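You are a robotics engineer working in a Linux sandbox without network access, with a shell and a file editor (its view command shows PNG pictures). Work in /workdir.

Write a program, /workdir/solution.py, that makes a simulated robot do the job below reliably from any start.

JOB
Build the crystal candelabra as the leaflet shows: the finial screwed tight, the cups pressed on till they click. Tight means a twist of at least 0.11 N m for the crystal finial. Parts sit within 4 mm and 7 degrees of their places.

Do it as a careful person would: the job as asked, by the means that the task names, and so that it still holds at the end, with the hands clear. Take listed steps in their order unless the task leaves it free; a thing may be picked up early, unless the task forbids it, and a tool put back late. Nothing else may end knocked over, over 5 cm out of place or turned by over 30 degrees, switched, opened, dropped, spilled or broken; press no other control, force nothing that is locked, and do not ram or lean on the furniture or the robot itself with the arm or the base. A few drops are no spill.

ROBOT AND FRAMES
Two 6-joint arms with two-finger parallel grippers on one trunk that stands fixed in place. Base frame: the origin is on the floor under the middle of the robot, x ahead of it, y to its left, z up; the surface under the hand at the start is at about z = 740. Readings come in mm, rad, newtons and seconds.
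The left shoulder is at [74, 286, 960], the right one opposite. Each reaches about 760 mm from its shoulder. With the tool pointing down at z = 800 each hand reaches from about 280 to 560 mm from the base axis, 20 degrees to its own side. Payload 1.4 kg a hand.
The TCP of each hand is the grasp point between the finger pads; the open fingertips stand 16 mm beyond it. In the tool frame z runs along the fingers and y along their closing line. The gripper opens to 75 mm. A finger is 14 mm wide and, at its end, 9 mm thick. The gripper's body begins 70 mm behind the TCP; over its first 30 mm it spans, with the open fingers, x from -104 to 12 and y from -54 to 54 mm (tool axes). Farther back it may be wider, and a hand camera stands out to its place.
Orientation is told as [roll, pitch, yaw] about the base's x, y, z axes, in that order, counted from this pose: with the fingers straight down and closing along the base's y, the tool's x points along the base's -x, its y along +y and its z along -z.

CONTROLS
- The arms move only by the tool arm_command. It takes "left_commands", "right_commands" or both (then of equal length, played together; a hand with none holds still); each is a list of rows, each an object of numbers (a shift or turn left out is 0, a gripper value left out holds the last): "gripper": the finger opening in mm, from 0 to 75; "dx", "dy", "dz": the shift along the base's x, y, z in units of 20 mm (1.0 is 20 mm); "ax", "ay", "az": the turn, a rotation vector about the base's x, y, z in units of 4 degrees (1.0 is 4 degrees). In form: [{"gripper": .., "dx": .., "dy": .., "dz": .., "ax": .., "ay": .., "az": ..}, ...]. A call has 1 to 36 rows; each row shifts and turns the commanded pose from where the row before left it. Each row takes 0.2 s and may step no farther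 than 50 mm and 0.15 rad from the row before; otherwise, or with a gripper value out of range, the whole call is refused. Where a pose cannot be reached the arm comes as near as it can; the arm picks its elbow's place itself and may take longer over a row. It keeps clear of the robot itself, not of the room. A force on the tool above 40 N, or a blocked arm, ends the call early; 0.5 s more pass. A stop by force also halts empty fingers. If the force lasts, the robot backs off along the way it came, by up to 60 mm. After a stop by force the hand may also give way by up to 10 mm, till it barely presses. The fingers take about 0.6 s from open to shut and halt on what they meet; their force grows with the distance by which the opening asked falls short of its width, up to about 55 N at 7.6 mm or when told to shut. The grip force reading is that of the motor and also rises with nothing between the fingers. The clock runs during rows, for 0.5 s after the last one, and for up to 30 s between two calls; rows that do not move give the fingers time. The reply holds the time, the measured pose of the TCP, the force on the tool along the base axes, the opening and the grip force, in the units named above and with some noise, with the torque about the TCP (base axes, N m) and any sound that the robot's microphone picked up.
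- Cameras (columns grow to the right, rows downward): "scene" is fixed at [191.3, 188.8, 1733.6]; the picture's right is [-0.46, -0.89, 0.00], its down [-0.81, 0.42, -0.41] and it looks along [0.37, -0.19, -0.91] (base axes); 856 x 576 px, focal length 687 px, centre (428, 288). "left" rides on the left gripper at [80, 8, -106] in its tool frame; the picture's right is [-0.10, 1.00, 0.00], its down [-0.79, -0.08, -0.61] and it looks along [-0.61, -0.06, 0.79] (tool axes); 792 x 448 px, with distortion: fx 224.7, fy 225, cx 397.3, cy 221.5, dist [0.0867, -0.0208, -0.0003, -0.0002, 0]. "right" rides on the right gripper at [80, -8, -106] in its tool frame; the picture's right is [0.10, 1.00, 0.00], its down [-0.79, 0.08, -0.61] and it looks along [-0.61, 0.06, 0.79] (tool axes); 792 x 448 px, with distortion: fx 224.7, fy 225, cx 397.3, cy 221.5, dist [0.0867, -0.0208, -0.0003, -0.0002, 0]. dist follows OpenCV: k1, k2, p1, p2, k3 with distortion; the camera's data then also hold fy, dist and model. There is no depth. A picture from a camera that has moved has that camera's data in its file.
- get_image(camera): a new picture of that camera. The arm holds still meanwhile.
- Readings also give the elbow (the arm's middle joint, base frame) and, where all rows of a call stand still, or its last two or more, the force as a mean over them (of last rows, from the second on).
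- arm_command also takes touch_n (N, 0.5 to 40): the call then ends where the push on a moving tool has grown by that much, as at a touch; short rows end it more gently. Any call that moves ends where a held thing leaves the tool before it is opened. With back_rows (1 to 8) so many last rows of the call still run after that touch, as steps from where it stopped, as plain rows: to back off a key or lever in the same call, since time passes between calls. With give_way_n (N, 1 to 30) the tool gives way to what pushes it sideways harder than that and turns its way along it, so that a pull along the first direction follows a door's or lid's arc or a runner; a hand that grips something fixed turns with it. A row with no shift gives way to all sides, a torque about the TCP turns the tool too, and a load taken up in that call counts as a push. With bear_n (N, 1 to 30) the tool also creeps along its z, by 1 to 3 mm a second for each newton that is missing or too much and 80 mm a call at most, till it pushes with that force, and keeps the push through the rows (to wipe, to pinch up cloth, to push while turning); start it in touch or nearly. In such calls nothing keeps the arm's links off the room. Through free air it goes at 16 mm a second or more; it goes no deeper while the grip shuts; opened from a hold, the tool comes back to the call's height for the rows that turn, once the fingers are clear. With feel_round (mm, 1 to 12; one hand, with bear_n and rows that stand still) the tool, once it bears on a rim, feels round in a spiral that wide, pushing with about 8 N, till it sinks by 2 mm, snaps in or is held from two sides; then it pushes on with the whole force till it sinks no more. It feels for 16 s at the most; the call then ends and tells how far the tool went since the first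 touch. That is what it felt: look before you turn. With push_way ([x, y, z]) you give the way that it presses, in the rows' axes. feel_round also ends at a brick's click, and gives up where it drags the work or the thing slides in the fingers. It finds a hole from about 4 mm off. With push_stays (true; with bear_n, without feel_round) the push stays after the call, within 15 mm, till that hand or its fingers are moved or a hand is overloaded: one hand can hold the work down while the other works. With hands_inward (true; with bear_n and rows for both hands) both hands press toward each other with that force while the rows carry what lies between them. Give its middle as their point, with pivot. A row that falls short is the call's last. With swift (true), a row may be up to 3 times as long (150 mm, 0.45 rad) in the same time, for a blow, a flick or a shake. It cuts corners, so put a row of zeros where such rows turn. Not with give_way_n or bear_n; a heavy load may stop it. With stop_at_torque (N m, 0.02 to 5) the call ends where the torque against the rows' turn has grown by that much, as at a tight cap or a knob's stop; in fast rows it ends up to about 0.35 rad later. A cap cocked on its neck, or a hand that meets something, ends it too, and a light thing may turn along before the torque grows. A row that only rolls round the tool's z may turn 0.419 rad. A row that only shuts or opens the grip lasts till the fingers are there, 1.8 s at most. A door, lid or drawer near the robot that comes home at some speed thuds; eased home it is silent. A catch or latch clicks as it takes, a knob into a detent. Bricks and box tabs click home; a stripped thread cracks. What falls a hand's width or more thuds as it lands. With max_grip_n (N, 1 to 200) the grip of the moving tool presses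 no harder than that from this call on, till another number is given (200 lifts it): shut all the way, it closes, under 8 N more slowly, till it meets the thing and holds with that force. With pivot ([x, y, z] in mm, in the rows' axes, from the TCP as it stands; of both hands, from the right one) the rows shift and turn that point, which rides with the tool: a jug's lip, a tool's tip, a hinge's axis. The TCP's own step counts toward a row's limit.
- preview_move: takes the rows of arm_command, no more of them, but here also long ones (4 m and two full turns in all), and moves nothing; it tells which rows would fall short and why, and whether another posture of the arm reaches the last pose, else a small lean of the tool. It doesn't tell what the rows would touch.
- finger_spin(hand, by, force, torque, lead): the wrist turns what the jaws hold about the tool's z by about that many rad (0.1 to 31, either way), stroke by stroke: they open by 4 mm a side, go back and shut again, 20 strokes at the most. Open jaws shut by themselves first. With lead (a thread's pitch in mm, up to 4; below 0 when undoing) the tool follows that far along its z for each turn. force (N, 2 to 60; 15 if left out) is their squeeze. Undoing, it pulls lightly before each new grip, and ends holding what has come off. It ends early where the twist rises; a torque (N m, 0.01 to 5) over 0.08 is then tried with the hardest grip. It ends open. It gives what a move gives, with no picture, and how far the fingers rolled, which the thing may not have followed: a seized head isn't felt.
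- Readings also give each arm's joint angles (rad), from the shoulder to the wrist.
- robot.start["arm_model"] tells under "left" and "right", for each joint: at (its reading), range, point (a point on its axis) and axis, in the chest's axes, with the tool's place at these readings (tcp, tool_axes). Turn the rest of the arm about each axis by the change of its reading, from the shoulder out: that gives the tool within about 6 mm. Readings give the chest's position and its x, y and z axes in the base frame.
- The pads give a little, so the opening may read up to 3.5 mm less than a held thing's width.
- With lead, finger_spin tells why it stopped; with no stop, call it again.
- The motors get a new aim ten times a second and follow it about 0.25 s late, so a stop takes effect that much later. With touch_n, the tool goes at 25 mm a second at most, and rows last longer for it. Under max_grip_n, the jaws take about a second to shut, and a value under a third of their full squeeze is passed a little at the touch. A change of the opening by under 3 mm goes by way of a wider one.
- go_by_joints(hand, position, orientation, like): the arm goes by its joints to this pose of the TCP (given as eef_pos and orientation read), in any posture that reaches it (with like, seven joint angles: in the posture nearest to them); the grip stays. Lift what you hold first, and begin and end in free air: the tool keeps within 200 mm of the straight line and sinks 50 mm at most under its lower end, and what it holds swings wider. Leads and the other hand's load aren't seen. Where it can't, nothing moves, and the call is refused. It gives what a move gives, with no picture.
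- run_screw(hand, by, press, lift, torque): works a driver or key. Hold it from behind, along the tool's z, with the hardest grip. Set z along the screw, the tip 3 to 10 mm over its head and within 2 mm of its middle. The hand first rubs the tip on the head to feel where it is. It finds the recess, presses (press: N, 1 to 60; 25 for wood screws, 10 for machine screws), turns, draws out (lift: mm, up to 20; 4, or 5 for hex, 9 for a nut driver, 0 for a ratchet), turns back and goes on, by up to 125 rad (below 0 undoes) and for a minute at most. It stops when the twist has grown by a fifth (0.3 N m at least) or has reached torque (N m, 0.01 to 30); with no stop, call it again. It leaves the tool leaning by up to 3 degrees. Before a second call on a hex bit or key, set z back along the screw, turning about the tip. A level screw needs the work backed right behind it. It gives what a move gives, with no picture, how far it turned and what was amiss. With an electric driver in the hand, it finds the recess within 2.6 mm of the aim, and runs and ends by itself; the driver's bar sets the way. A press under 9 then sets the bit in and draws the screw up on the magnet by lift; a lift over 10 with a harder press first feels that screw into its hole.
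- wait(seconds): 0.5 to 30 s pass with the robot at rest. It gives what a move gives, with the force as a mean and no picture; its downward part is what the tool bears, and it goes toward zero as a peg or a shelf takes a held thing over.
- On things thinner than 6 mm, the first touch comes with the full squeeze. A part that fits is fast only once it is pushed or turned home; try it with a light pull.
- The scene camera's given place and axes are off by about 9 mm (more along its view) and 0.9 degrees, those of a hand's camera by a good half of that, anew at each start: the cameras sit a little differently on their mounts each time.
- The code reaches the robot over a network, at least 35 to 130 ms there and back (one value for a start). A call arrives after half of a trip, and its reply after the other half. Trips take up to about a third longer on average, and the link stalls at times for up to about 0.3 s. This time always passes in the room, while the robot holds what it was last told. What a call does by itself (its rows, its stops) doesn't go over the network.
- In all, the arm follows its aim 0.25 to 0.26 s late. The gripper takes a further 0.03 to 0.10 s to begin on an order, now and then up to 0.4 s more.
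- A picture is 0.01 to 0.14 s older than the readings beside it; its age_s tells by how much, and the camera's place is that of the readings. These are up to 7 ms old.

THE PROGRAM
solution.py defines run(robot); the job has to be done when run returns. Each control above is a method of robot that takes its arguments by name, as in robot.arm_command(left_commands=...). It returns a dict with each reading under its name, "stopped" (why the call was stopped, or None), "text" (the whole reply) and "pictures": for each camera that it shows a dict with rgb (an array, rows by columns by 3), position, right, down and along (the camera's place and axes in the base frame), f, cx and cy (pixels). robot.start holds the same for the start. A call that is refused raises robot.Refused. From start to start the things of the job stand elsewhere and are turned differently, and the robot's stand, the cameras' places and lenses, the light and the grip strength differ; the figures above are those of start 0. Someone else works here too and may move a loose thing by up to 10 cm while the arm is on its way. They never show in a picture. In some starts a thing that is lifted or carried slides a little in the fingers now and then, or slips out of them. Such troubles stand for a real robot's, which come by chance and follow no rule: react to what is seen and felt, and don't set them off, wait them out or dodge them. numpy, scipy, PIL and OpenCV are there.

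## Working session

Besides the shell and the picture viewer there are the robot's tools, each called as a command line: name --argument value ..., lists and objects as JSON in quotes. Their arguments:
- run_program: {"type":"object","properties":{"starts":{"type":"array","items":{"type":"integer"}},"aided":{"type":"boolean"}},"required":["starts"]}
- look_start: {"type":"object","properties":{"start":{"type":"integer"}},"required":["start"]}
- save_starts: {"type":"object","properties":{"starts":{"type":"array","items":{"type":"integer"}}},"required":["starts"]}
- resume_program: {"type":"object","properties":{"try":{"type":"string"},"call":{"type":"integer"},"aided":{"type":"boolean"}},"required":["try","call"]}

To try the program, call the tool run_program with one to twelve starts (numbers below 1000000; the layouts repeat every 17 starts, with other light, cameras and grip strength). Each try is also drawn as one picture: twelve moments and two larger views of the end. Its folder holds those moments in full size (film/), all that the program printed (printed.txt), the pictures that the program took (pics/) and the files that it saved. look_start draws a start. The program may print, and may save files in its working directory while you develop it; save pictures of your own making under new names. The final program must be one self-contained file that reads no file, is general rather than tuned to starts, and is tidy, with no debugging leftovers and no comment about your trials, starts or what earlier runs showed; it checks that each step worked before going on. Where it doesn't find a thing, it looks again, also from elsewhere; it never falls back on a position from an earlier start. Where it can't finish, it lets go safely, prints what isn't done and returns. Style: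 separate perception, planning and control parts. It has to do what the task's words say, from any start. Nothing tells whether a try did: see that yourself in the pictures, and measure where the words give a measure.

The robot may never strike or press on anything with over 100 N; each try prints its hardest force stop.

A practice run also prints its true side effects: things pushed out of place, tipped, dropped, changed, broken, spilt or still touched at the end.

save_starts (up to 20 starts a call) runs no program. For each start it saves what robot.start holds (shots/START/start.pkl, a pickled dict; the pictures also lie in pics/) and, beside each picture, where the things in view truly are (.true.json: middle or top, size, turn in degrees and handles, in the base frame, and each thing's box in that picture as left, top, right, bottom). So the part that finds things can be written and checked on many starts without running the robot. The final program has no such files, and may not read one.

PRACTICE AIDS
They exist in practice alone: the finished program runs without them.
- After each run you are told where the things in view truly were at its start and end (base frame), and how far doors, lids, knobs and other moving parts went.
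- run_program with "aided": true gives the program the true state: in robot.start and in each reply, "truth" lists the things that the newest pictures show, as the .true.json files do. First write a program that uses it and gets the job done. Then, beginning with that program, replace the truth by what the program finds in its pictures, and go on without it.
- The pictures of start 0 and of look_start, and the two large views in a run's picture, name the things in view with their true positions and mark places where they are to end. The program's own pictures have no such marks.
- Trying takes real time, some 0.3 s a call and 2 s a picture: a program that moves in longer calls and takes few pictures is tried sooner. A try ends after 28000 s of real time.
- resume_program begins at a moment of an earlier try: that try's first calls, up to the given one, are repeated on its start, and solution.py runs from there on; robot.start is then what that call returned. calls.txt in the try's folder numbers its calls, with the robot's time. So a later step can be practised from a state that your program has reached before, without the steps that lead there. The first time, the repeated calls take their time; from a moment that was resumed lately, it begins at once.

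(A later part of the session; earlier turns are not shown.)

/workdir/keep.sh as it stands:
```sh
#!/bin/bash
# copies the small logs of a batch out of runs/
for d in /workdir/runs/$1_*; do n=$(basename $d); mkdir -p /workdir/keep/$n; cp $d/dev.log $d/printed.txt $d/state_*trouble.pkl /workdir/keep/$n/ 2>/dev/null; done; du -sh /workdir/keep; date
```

```bash
cd /workdir && ./keep.sh 039; ls runs | tail -15; wc -l src/*.py; cat plan.py
```

```text
17M	/workdir/keep
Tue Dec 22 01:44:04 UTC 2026
038_start403
038_start404
038_start405
038_start406
038_start407
039_start410
039_start411
039_start412
039_start413
039_start414
039_start415
039_start416
039_start417
039_start418
039_start419
   321 src/10_geometry.py
   202 src/20_kit.py
   289 src/30_fit.py
   211 src/35_find.py
   265 src/38_scene.py
    92 src/40_arm_model.py
   491 src/50_plan.py
   212 src/60_control.py
   487 src/70_job.py
  2570 total
from devhook import *
import stage
def go(robot):
    stage.mixed_run(robot)
```

```bash
cd /workdir && cat src/50_plan.py src/40_arm_model.py
```

```text
# ========================================================================= planning

LOOK_HEIGHT, HOVER = 55.0, 20.0
NARROW_COST, SET_DOWN_COST, NIP_COST = 6.0, 10.0, 20.0


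def tool_axes(yaw, tilt):
    """The fingers pointing down, tilted forward and then turned about the vertical."""
    return turn(UP * yaw) @ turn((0, -tilt, 0)) @ FINGERS_DOWN


def yaw_and_tilt(hand):
    return np.arctan2(-hand[0, 1], hand[1, 1]), np.arctan2(-hand[2, 0], -hand[2, 2])


def grip_on(kind, yaw, tilt):
    """The pose of the hand that holds a part, in the part's frame."""
    axes = tool_axes(yaw, tilt)
    return pose(UP * kind.grip_height - axes[:, 2] * kind.grip_depth, axes)


def centred(held, kind):
    """A part's pose in the tool frame once the closing fingers have lined it up between them."""
    middle = place(held, UP * kind.grip_height)
    held = turned(held, swing(held[:3, 2], held[:3, 2] * (1, 0, 1)), middle)
    return shifted(held, middle * (0, -1, 0))


def between(start, end, spacing):
    """Poses from start to end at about that spacing, a degree counting as 5 mm."""
    step = difference(end, start)
    count = int(np.ceil(max(np.linalg.norm(step[:3]), 290 * np.linalg.norm(step[3:]), 1) / spacing))
    return [stepped(start, step * k / count) for k in range(1, count + 1)]


def carrying(hand, part, goal):
    """The hand's pose that brings the part which it holds to the goal, with the least turn."""
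    held = hand @ part.local
    hand = turned(hand, swing(held[:3, 2], goal[:3, 2]), held[:3, 3])
    if part.kind.yaw_period:
        twist = wrapped(yaw_of(goal) - yaw_of(hand @ part.local), part.kind.yaw_period)
        hand = turned(hand, UP * twist, held[:3, 3])
    return shifted(hand, goal[:3, 3] - held[:3, 3])


class Space:
    """The room that one hand has among the things and beside the points on the other arm.

    Whatever lies close to the rest, the spot on which a part is taken or set, is left out.
    The gaps to the other arm and the trunk widen each time that the robot has stopped for one.
    """

    LEAST_STRAIN, ARM_GAP = 0.68, 6.0
    TRUNK_FRONT, TRUNK_TOP, MOTOR_RADIUS = 104.0, 1180.0, 62.0

    def __init__(self, scene, arm, opening=None, leave=(), other_arm=(), rest=None):
        self.scene, self.arm = scene, arm
        self.shells = arm.gripper.shells(arm.width if opening is None else opening)
        clouds = [np.zeros((0, 3))]
        for thing in scene.things:
            if thing.parent is arm.gripper and thing not in leave:
                self.shells += [(thing.local, hull) for hull in thing.kind.envelope]
            elif thing not in leave:
                clouds.append(place(thing.world, thing.kind.skin))
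        points = np.vstack(clouds)
        if rest is not None:
            x, y, z = (points - rest).T
            points = points[(np.hypot(x, y) > 32) | (np.abs(z + 7) > 9)]
        self.points = np.vstack([points, np.reshape(other_arm, (-1, 3))])
        caution = min(arm.link.near_misses, 3)
        self.arm_gap, self.front = self.ARM_GAP + 12 * caution, self.TRUNK_FRONT + 5 * caution
        self.pads = np.repeat([0, self.arm_gap], [len(points), len(other_arm)])
        self.corners = np.vstack([place(frame, hull.corners) for frame, hull in self.shells])

    def clearance(self, hand, enough=30.0):
        """The distance from the hand in that pose to the nearest thing, or to the leaflet."""
        points = unplace(hand, self.points)
        beyond = unplace(self.scene.mat.world, place(hand, self.corners))[:, 0].max()
        nearest = min(enough, MAT_SIZE[0] / 2 + 70 - beyond)
        for frame, hull in self.shells:
            offsets, reach = points - place(frame, hull.centre), hull.radius + self.arm_gap
            near = np.einsum('ij,ij->i', offsets, offsets) < (reach + nearest) ** 2
            if near.any():
                gaps = hull.distance(unplace(frame, points[near])) - self.pads[near]
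                nearest = min(nearest, gaps.min())
        return nearest

    def height(self, hand):
        corners = place(hand, self.corners)
        return (corners[:, 2] - self.scene.ground(corners)).min()

    def margin(self, hand):
        """How much room the arm has with the hand in that pose; negative if it can't get there.

        That is the room of its joints, unless the wrist's motor is nearer to a thing or the back
        of the hand nearer to the trunk. Of those gaps, 60 mm count as one rad.
        """
        angles = self.arm.posture(hand)
        if angles is None:
            return -1.0
        reading, _, joints = self.arm.chain.forward(angles)
        motor = place(hand, unplace(reading, joints[4]))
        x, _, z = place(reading, self.corners).T
        gaps = np.r_[np.linalg.norm(self.points - motor, axis=1) - self.pads - self.MOTOR_RADIUS,
                     x[z < self.TRUNK_TOP] - self.front]
        return min(self.arm.chain.margin(angles), gaps.min(initial=60) / 60)

    def is_roomy(self, hand):
        return self.clearance(hand) > 25 and self.margin(hand) > 0.03

    def strain(self, poses):
        """A cost for working in these poses.

        It is high near the joints' stops, near other things, and near a grip that has been tried.
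        """
        gap, margin = 25.0, 0.5
        for hand in poses[::-1]:
            gap = self.clearance(hand, gap)
            if gap < 1.5 or self.height(hand) < -1:
                return np.inf
        for hand in (poses[0], poses[-2], poses[-1]):
            margin = min(margin, self.margin(hand))
            if margin < 0.02:
                return np.inf
        novelty = [np.linalg.norm(difference(poses[-1], hand) / freedom(20, 25, 25))
                   for hand in self.arm.tried]
        return 0.1 / margin + 12 / gap + 4 * np.exp(-np.square(novelty)).sum()


def park_pose(arm):
    """A pose high on the arm's own side, clear of all the work."""
    side = np.sign(arm.shoulder[1])
    return pose((340, 325 * side, TABLE_HEIGHT + 260), tool_axes(-20 * DEG * side, 25 * DEG))


def detours(space, end, level):
    """An end of a way, and poses to go round by: drawn in, or raised to the level and above.

    From low beside the foot, the hand may also be drawn out from under the crown. The parking
    pose serves where the wrist can't turn the short way round.
    """
    inward = unit((space.arm.shoulder - end[:3, 3]) * (1, 1, 0))
    rises = {0.0} | {level - end[2, 3] + extra for extra in (0, 35, 70, 120)}
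    shifts = [UP * rise + inward * back
              for rise in sorted(rises) for back in (0, 70, 140) if rise or back]
    offset = end[:3, 3] - space.scene.foot.position
    if np.linalg.norm(offset) < 190 and offset[2] < 130:
        shifts += [unit(offset * (1, 1, 0)) * out + UP * rise
                   for out in (50, 100) for rise in (15, 80)]
    return [end, park_pose(space.arm)] + [shifted(end, shift) for shift in shifts]


def length_of(way):
    return sum(np.linalg.norm(a[:3, 3] - b[:3, 3]) + 10 for a, b in zip(way, way[1:]) if a is not b)


def choose_route(space, goal):
    """The shortest clear way to the goal through at most two other poses.

    The room that it leaves may be as small as that at either end, but grows away from them.
    """
    arm, start = space.arm, space.arm.gripper.world
    if space.clearance(goal) < 0:
        raise Trouble(f'the place for the {arm.side} hand is not free')
    room_at_ends = np.array([(space.clearance(end), space.height(end)) for end in (start, goal)])
    ends, shortfalls = np.array([start[:3, 3], goal[:3, 3]]), {}
    cramped = space.margin(start) - 0.03

    def shortfall(a, b):
        """By how much the leg from a to b lacks room at the worst; infinite if by much."""
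        worst = 0.0
        for hand in between(a, b, 14):
            away = np.linalg.norm(ends - hand[:3, 3], axis=1, keepdims=True)
            gap, height = np.minimum((room_at_ends - 2 + 0.2 * away).min(axis=0), 24)
            worst = max(worst, gap - space.clearance(hand, 24), height - space.height(hand))
            if worst > 10:
                return np.inf
        for hand in between(a, b, 35):
            if space.margin(hand) < min(0, cramped + np.linalg.norm(hand[:3, 3] - ends[0]) / 400):
                return np.inf
        return worst

    def is_clear(a, b, allowed):
        if a is not b and (id(a), id(b)) not in shortfalls:
            shortfalls[id(a), id(b)] = shortfall(a, b)
        return a is b or shortfalls[id(a), id(b)] < allowed

    level = ends[:, 2].max()
    ways = sorted(itertools.product([start], detours(space, start, level),
                                    detours(space, goal, level), [goal]), key=length_of)
    for allowed, (_, a, b, _) in itertools.product((0.5, 5, 10), ways):
        if all(is_clear(*leg, allowed) for leg in ((start, a), (b, goal), (a, b))):
            return [hand for hand in (a, b) if hand is not start and hand is not goal] + [goal]
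    raise Trouble(f'the {arm.side} hand has no clear way')


def retreats(space):
    """Poses to which the hand can be drawn out of the work: if there is room, along its fingers."""
    hand = space.arm.gripper.world
    ahead = heading(yaw_and_tilt(hand)[0])

    def room(way):
        return min(min(space.clearance(passed, 3), 60 * space.margin(passed))
                   for passed in between(hand, shifted(hand, 45 * way), 15))

    ways = unit([-hand[:3, 2], UP, UP - ahead, 0.35 * UP - ahead, UP + 0.4 * ahead])
    return [shifted(hand, 45 * way) for way in sorted(ways, key=room, reverse=True)]


def bearing(arm, point):
    return azimuth(point - arm.shoulder)


def awkwardness(arm, hand):
    """A cost for how far the hand is turned away from the direction in which its arm reaches."""
    off = wrapped(yaw_and_tilt(hand)[0] - bearing(arm, hand[:3, 3]))
    return 0.5 * off ** 2 if abs(off) < 112 * DEG else np.inf


def least_strained(space, options, bound=np.inf):
    """Of the options, each a cost and poses, the one with the least sum of cost and strain."""
    best = (bound, None)
    for cost, poses in sorted(options, key=first):
        if cost + Space.LEAST_STRAIN < best[0]:
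            best = min(best, (cost + space.strain(poses), poses), key=first)
    return best if best[1] else (np.inf, None)


def overreach(arm, part):
    """A cost for how far a part lies on the other arm's side."""
    return max(0, -part.position[1] * np.sign(arm.shoulder[1])) / 50


def ledge_under(kind, point):
    """Where a part that stands or hangs with its base at the point is borne."""
    return point + UP * kind.sunk * (kind is DROP)


def release_height(seat, grip):
    """How far above its place a part is let go. The hand must not meet the rod or the mat."""
    if seat.kind not in BEADS:
        return 2.0 if seat.kind is DROP else 0.0
    over_rod = seat.depth - grip[2, 3] - 56 / max(-grip[2, 2], 0.1)
    over_mat = 15 - seat.local[2, 3] - place(grip, (102, 0, -95))[2]
    return max(0.0, over_rod, over_mat)


def seating_space(scene, arm, part, seat):
    rest = ledge_under(part.kind, seat.point())
    return Space(scene, arm, part.kind.width + 12, [part], rest=rest)


def choose_seating(space, seat, grip):
    """The easiest poses through which a hand with that grip seats a part, after their cost."""
    if seat.kind.yaw_period:
        spins = np.arange(4) * seat.kind.yaw_period
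    else:
        spins = (bearing(space.arm, seat.point()) - yaw_of(seat.frame()) - yaw_and_tilt(grip)[0]
                 + np.arange(-96, 97, 12) * DEG)
    options = []
    for spin in spins if 10 * DEG < yaw_and_tilt(grip)[1] < 108 * DEG else []:
        high, low = (seat.frame(height) @ upright(0, 0, 0, spin) @ grip
                     for height in (seat.depth + HOVER, release_height(seat, grip)))
        options.append((awkwardness(space.arm, low),
                        [high, *between(high, low, 30), drawn_back(low, 45)]))
    return least_strained(space, options)


def settlings(kind, tilt):
    """Ways to set down a part held at that tilt: cost, the hand's tilt and turn, the part's rest.

    The best leave it upright, or else lying with its top away from the arm.
    """
    options = []
    for rest in {*kind.rests, *-kind.rests}:
        lying = abs(np.sin(rest)) > 0.1
        tolerance = 15 * DEG if lying else 32 * DEG * kind.radius / kind.height
        for hand_tilt in {np.clip(wrapped(tilt - rest), -limit * DEG, (15 + limit) * DEG)
                          for limit in (15, 30)}:
            miss = wrapped(tilt - rest - hand_tilt) / tolerance
            for off in np.array([0, 40, -40, 70, -70, 100, -100]) * DEG:
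                top = lying * wrapped(off + np.pi * (rest < 0))
                cost = 0.5 * rest ** 2 + 1.2 * top ** 2 + miss ** 2 + 0.3 * off ** 2
                options.append((cost, hand_tilt, off, rest))
    return sorted(options)


def choose_set_down(scene, arm, part):
    """Poses through which the hand sets its part down on the mat, with room to take it anew."""
    kind = part.kind
    taken = np.vstack([place(thing.world, thing.kind.skin) for thing in scene.things
                       if thing is not part])
    ways, options = settlings(kind, yaw_and_tilt(inverse(part.local))[1])[:12], []
    for spot in place(scene.mat.world, [(x, y, 0) for x in (-110, -70, -30, 40)
                                        for y in range(-300, 301, 40)]):
        room = np.hypot(*(taken - spot)[:, :2].T).min() - max(kind.radius, kind.height / 2)
        away = np.linalg.norm((spot - arm.shoulder)[:2])
        for cost, tilt, off, rest in ways if room > 15 and away < 500 else []:
            yaw = bearing(arm, spot) + off
            hand = pose(rotation=tool_axes(yaw, tilt))
            hand = shifted(hand, spot - kind.middle(hand @ part.local))
            lowest = min(kind.lowest(hand @ part.local), place(hand, FINGERTIPS)[:, 2].min())
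            hand = raised(hand, scene.level + 1.5 - lowest)
            again = tool_axes(yaw + np.pi * (rest < 0), (-10 if rest else 40) * DEG)
            again = pose(spot + UP * 20, again)
            poses = [raised(hand, LOOK_HEIGHT), raised(again, LOOK_HEIGHT), again, hand,
                     drawn_back(hand, 45)]
            options.append((cost + 60 / room + away / 200, poses))
    poses = least_strained(Space(scene, arm, kind.width + 12, [part]), options)[1]
    if poses is None:
        raise Trouble(f'there is no room to set the {part.name} down')
    return poses[0], poses[-2]


def takings(arm, part, frame, tilt):
    """Ways to take a part in that frame at that tilt against it: their cost and the hand's poses.

    The hand comes from above, or else from behind.
    """
    kind, on_end = part.kind, abs(frame[2, 2]) > 0.97
    ahead = (heading(bearing(arm, frame[:3, 3])) if on_end else -UP) @ frame[:3, :3]
    lift = max(LOOK_HEIGHT, kind.sunk + 15 if part.parent else 0)
    floor, options = kind.lowest(frame), []
    for spin in azimuth(ahead) + np.arange(0, 360, 12 if on_end else 180) * DEG:
        hand = frame @ grip_on(kind, spin, tilt)
        hand = raised(hand, max(0, floor + 1.5 - place(hand, FINGERTIPS)[:, 2].min()))
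        cost, (yaw, hand_tilt) = awkwardness(arm, hand), yaw_and_tilt(hand)
        if np.isfinite(cost) and -38 * DEG < hand_tilt < 63 * DEG:
            ways = [(0, UP)] + [(1.5, unit(0.35 * UP - heading(yaw)))] * (part.parent is None)
            options += [(cost + extra, [shifted(hand, way * lift), shifted(hand, way * 25), hand])
                        for extra, way in ways]
    return options


def nips(arm, part, opening):
    """Ways to nip a loose part with the fingertips, if need be askew or near an end.

    Each is a cost and the hand's poses. The hand comes along its fingers, or from behind.
    """
    kind, floor, options = part.kind, part.kind.lowest(part.world), []
    for share, off, tilt, lean in itertools.product(
            (0.5, 0.8, 0.2), np.arange(-100, 101, 10) * DEG,
            np.array([55, 50, 45, 35, 20, 0, -25]) * DEG, np.arange(-45, 46, 15) * DEG):
        point = place(part.world, UP * share * kind.height)
        yaw = bearing(arm, point) + off
        axes = turn(heading(yaw) * lean) @ tool_axes(yaw, tilt)
        hand = pose(point - 11 * axes[:, 2], axes)
        lowest = place(hand, FINGERTIPS)[:, 2].min() - (opening / 2 + 7) * abs(axes[2, 1])
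        if lowest > floor - 4:
            hand = raised(hand, max(0, floor + 1.5 - lowest))
            skew = np.arcsin(np.clip(axes[:, 1] @ part.world[:3, 2], -1, 1))
            cost = (4 * lean ** 2 + 2 * np.sin(2 * skew) ** 2 + 0.5 * off ** 2 + abs(share - 0.5)
                    + 2 * overreach(arm, part))
            options += [(cost, [shifted(hand, way * LOOK_HEIGHT), shifted(hand, way * 25), hand])
                        for way in (-axes[:, 2], unit(0.35 * UP - heading(yaw)))]
    return options


class Taking:
    """How an arm takes a part that it sees in that frame: the hand's opening and its poses.

    A rough one is only good for drawing the part into the open.
    """

    def __init__(self, arm, part, frame, opening, poses, rough=False):
        self.arm, self.part, self.frame, self.opening, self.poses = arm, part, frame, opening, poses
        self.rough = rough
        self.grip = inverse(frame) @ poses[-1]
        self.way_out = unit(poses[0][:3, 3] - poses[-1][:3, 3])


def easiest_taking(scene, part, narrow, bound):
    """The cost of the easiest way to take the part for its seat, if under the bound, and that way.

    A grip with which the hand can't seat the part is the last choice, for it needs setting down.
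    With narrow, the fingers open less, and may brush what stands beside the part.
    """
    kind, seat, best = part.kind, scene.seat_for(part), (bound, None)
    tilts = [(0.15 * rank, tilt) for rank, tilt in enumerate(seat.tilts)]
    tilts += sorted((1.5 + min(abs(tilt - seat.tilts[0]), 1.5), tilt)
                    for tilt in np.arange(-180, 180, 10) * DEG)
    frames = [part.world] + [kind.flipped(part.world)] * (kind in BEADS)
    for arm in sorted(scene.arms, key=lambda arm: np.linalg.norm(part.position - arm.shoulder)):
        crossing = overreach(arm, part)
        at_part = Space(scene, arm, kind.width + (3 if narrow else 20), [part],
                        rest=ledge_under(kind, part.position) if part.parent else None)
        at_seat = seating_space(scene, arm, part, seat)
        for (tilt_cost, tilt), frame in itertools.product(tilts, frames):
            spare = best[0] - crossing - tilt_cost - Space.LEAST_STRAIN
            options = takings(arm, part, frame, tilt) if spare > Space.LEAST_STRAIN else []
            for group in [[option] for option in options] if kind.yaw_period else [options]:
                cost, poses = least_strained(at_part, group, spare)
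                if poses:
                    taking = Taking(arm, part, frame, kind.width + (11 if narrow else 20), poses)
                    onward = min(choose_seating(at_seat, seat, taking.grip)[0],
                                 SET_DOWN_COST + 2 * settlings(kind, tilt)[0][0])
                    best = min(best, (crossing + tilt_cost + cost + onward, taking), key=first)
    return best


def easiest_nip(scene, parts, bound):
    """The easiest rough taking of one of the parts, or None if none costs less than the bound."""
    best = None
    for part, arm, spare in itertools.product(parts, scene.arms, (24, 11)):
        opening = part.kind.width + spare
        cost, poses = least_strained(Space(scene, arm, opening), nips(arm, part, opening), bound)
        if poses:
            bound, best = cost, Taking(arm, part, part.world, opening, poses, rough=True)
    return best


def choose_taking(scene, parts):
    """How to take one of the parts, upright and near ones first, or else to nip a loose one."""
    parts = sorted(parts, key=lambda part: np.hypot(*part.position[:2]) + 1e3 * lean_of(part.world))
    bound, best = np.inf, None
    for narrow, (rank, part) in itertools.product((False, True), enumerate(parts)):
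        extra = 2 * rank + NARROW_COST * narrow
        cost, taking = easiest_taking(scene, part, narrow, bound - extra)
        if taking:
            bound, best = cost + extra, taking
    loose = [part for part in parts if part.parent is None and bound > NIP_COST]
    return easiest_nip(scene, loose, bound - NIP_COST) or best


def watch_poses(arm, target, other_eye):
    """Poses from which to watch the target, with costs: best near and across the other's sight."""
    options = [(-0.4, arm.gripper.world)]
    for yaw in bearing(arm, target) + np.arange(-60, 61, 20) * DEG:
        for tilt, back, up in ((25, 70, 50), (25, 105, 70), (35, 80, 30), (35, 115, 50),
                               (35, 130, 60), (35, 150, 70), (35, 170, 75), (35, 190, 80),
                               (35, 225, 90), (35, 265, 100)):
            position = target - heading(yaw) * back + UP * up
            options.append((0.0, pose(position, tool_axes(yaw, tilt * DEG))))
    for cost, hand in options:
        eye = hand @ arm.gripper.camera.local
        sight = target - eye[:3, 3]
        in_line = np.cos(azimuth(sight) - azimuth(target - other_eye)) ** 2
        off_centre = 1 - unit(sight) @ eye[:3, 2]
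        yield cost + np.linalg.norm(sight) / 120 + 2.5 * in_line + 6 * off_centre, hand


def choose_watch_pose(scene, arm, worker, poses, opening, points):
    """A pose from which the arm's camera sees the points, clear of the working hand.

    That one goes through the poses, and works in the first.
    """
    swept = np.vstack([worker.skin(hand, opening) for hand in poses] + [points])
    space = Space(scene, arm, FULL_OPENING, other_arm=swept)
    covers = [Body('', [hull], poses[0] @ frame) for frame, hull in worker.gripper.shells(opening)]
    covers += [thing for thing in scene.things if thing.parent is not worker.gripper]
    other_eye = place(poses[0], worker.gripper.camera.local[:3, 3])
    (mount, _), *shells = arm.gripper.shells(FULL_OPENING)
    best = (np.inf, None)
    for cost, hand in sorted(watch_poses(arm, points.mean(axis=0), other_eye), key=first):
        if cost < best[0] and space.is_roomy(hand):
            own = [Body('', [hull], hand @ frame) for frame, hull in shells]
            hidden = behind(place(hand, mount[:3, 3]), points, covers + own)
            best = min(best, (cost + 3 * hidden.mean(), hand), key=first)
    if best[1] is None:
        raise Trouble(f'the {arm.side} hand finds no place to watch from')
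    return best[1]


# Places over the mat's left half, as ahead, across, height and yaw in degrees, a row for a tour.
LOOKOUTS = (((-110, 230, 215, 0), (-130, 110, 215, -10)),
            ((-40, 300, 190, -35), (-150, 40, 190, -25), (0, 170, 230, -45)),
            ((-170, 300, 200, 15), (-60, 200, 170, 30), (-170, 150, 160, -40)))


def lookouts(scene, arm, tour):
    """Free poses from which the hand's camera looks over its side of the mat."""
    side, space, poses = np.sign(arm.shoulder[1]), Space(scene, arm, 20), []
    for ahead, across, height, yaw in LOOKOUTS[tour % len(LOOKOUTS)]:
        axes = tool_axes(side * yaw * DEG, 18 * DEG)
        hands = [scene.mat.world @ pose((ahead - back, side * across, height), axes)
                 for back in (0, 40, 80)]
        poses += [hand for hand in hands if space.is_roomy(hand)][:1]
    return poses


def stroke_range(space, seat, tilt):
    """The widest run of yaws through which the hand can turn a part on its seat and leave it."""
    yaws = bearing(space.arm, seat.point()) - yaw_of(seat.frame()) + np.arange(-60, 61, 10) * DEG
    hands = [seat.frame(4) @ grip_on(seat.kind, yaw, tilt) for yaw in yaws]
    free = [min(space.margin(hand), space.margin(drawn_back(hand, 45))) > 0.06
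            and space.clearance(hand) > 8 for hand in hands]
    runs = [(j - i, yaws[i], yaws[j]) for i in range(len(yaws)) for j in range(i + 2, len(yaws))
            if all(free[i:j + 1])]
    if not runs:
        raise Trouble(f'there is no room to turn the {seat.kind.name}')
    return max(runs)[1:]
# ================================================================== model of an arm


class Chain:
    """An arm's joints, as the robot describes them."""

    def __init__(self, start, side):
        model = start['arm_model'][side]
        self.used = np.nonzero(np.any(model['axis'], axis=1))[0]
        chest = pose(start['chest position'], np.array(start['chest axes']).T)
        self.rest = np.array(model['at'])[self.used]
        self.low, self.high = np.array(model['range'])[self.used].T
        self.points = place(chest, model['point'])[self.used]
        self.axes = unit(np.array(model['axis'])[self.used] @ chest[:3, :3].T)
        self.tool = chest @ pose(model['tcp'], turn(rotvec_of(np.array(model['tool_axes']).T)))

    def forward(self, angles):
        """The tool's pose, its Jacobian, and a point on each joint's axis."""
        rotation, shift = np.eye(3), np.zeros(3)
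        points, axes = np.zeros((2, len(angles), 3))
        for i, change in enumerate(angles - self.rest):
            points[i], axes[i] = rotation @ self.points[i] + shift, rotation @ self.axes[i]
            rotation = rotation @ turn(self.axes[i] * change)
            shift = points[i] - rotation @ self.points[i]
        tool = pose(shift, rotation) @ self.tool
        return tool, np.c_[np.cross(axes, tool[:3, 3] - points), axes].T, points

    def solve(self, goal, angles):
        """The joint angles nearest to the given ones that reach the goal, or None."""
        scale = np.repeat([1, 200], 3)
        for _ in range(25):
            tool, jacobian, _ = self.forward(angles)
            error, jacobian = difference(goal, tool) * scale, jacobian * scale[:, None]
            if np.abs(error).max() < 0.3:
                return angles
            step = np.linalg.solve(jacobian.T @ jacobian + 20 * np.eye(6), jacobian.T @ error)
            moved = np.clip(angles + step / max(1, 2 * np.abs(step).max()), self.low, self.high)
            if np.abs(moved - angles).max() < 1e-4:
                break
            angles = moved
        return None

    def margin(self, angles):
        """How far the nearest joint is from its stop, or the elbow from being stretched out."""
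        return min((angles - self.low).min(), (self.high - angles).min(), angles[2] - 0.35)


class Deviation:
    """How the hand's true pose differs from the motors' reading, learnt from the pictures.

    A Kalman filter holds the big joints' backlash, the joints' offsets, their sag, the offsets of
    hand and base, and a remainder that counts only near the pose of the last picture. Flanks
    tells for each big joint, from -1 to 1, on which side of its backlash it stands.
    """

    BACKLASH = np.array([1.0, 0.6, 0.5]) / 1000
    LASTING = np.r_[0.6 * BACKLASH, np.full(6, 2 * DEG), 0.005, 0.005, 0.02, np.full(3, 4),
                    np.full(3, DEG), np.full(3, 8)]
    PASSING = freedom(0.9, 0.2, 0.2)
    LINK_WEIGHTS = np.array([0, 12.7, 9.8, 3.9, 3.9, 6.9])

    def __init__(self, chain):
        self.chain, self.seen_at, self.flanks = chain, np.eye(4), np.zeros(3)
        self.state = np.r_[self.BACKLASH, np.zeros(len(self.LASTING) + 3)]
        self.covariance = np.diag(np.r_[self.LASTING, self.PASSING] ** 2)

    def _model(self, angles):
        tool, jacobian, points = self.chain.forward(angles)
        centres = (points + np.vstack([points[1:], tool[:3, 3]])) / 2
        torques = [self.LINK_WEIGHTS[i:] @ np.cross(centres[i:] - points[i], -UP)
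                   @ jacobian[3:, i] / 1000 for i in (1, 2, 3)]
        rates = np.hstack([-jacobian[:, :3] * self.flanks, jacobian, jacobian[:, 1:4] * torques,
                           np.kron(np.eye(2), tool[:3, :3]), np.eye(6, 3), np.eye(6)])
        away = np.linalg.norm(difference(tool, self.seen_at) * np.repeat([1, 200], 3))
        keep = np.r_[np.ones(len(self.LASTING)), np.full(6, np.exp(-away / 120))]
        covariance = self.covariance * np.outer(keep, keep)
        covariance[-6:, -6:] += np.diag((1.02 - keep[-1] ** 2) * self.PASSING ** 2)
        return tool, rates, self.state * keep, covariance

    def at(self, angles):
        """The step from the read pose to the true one, and its standard deviation."""
        _, rates, state, covariance = self._model(angles)
        return rates @ state, np.sqrt(np.diag(rates @ covariance @ rates.T))

    def learn(self, angles, step, doubt):
        self.seen_at, rates, state, covariance = self._model(angles)
        noise = np.diag(doubt ** 2 + freedom(0.1, 0.02, 0.02) ** 2)
        gain = covariance @ rates.T @ np.linalg.inv(rates @ covariance @ rates.T + noise)
        self.state = state + gain @ (step - rates @ state)
        self.covariance = covariance - gain @ rates @ covariance
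```

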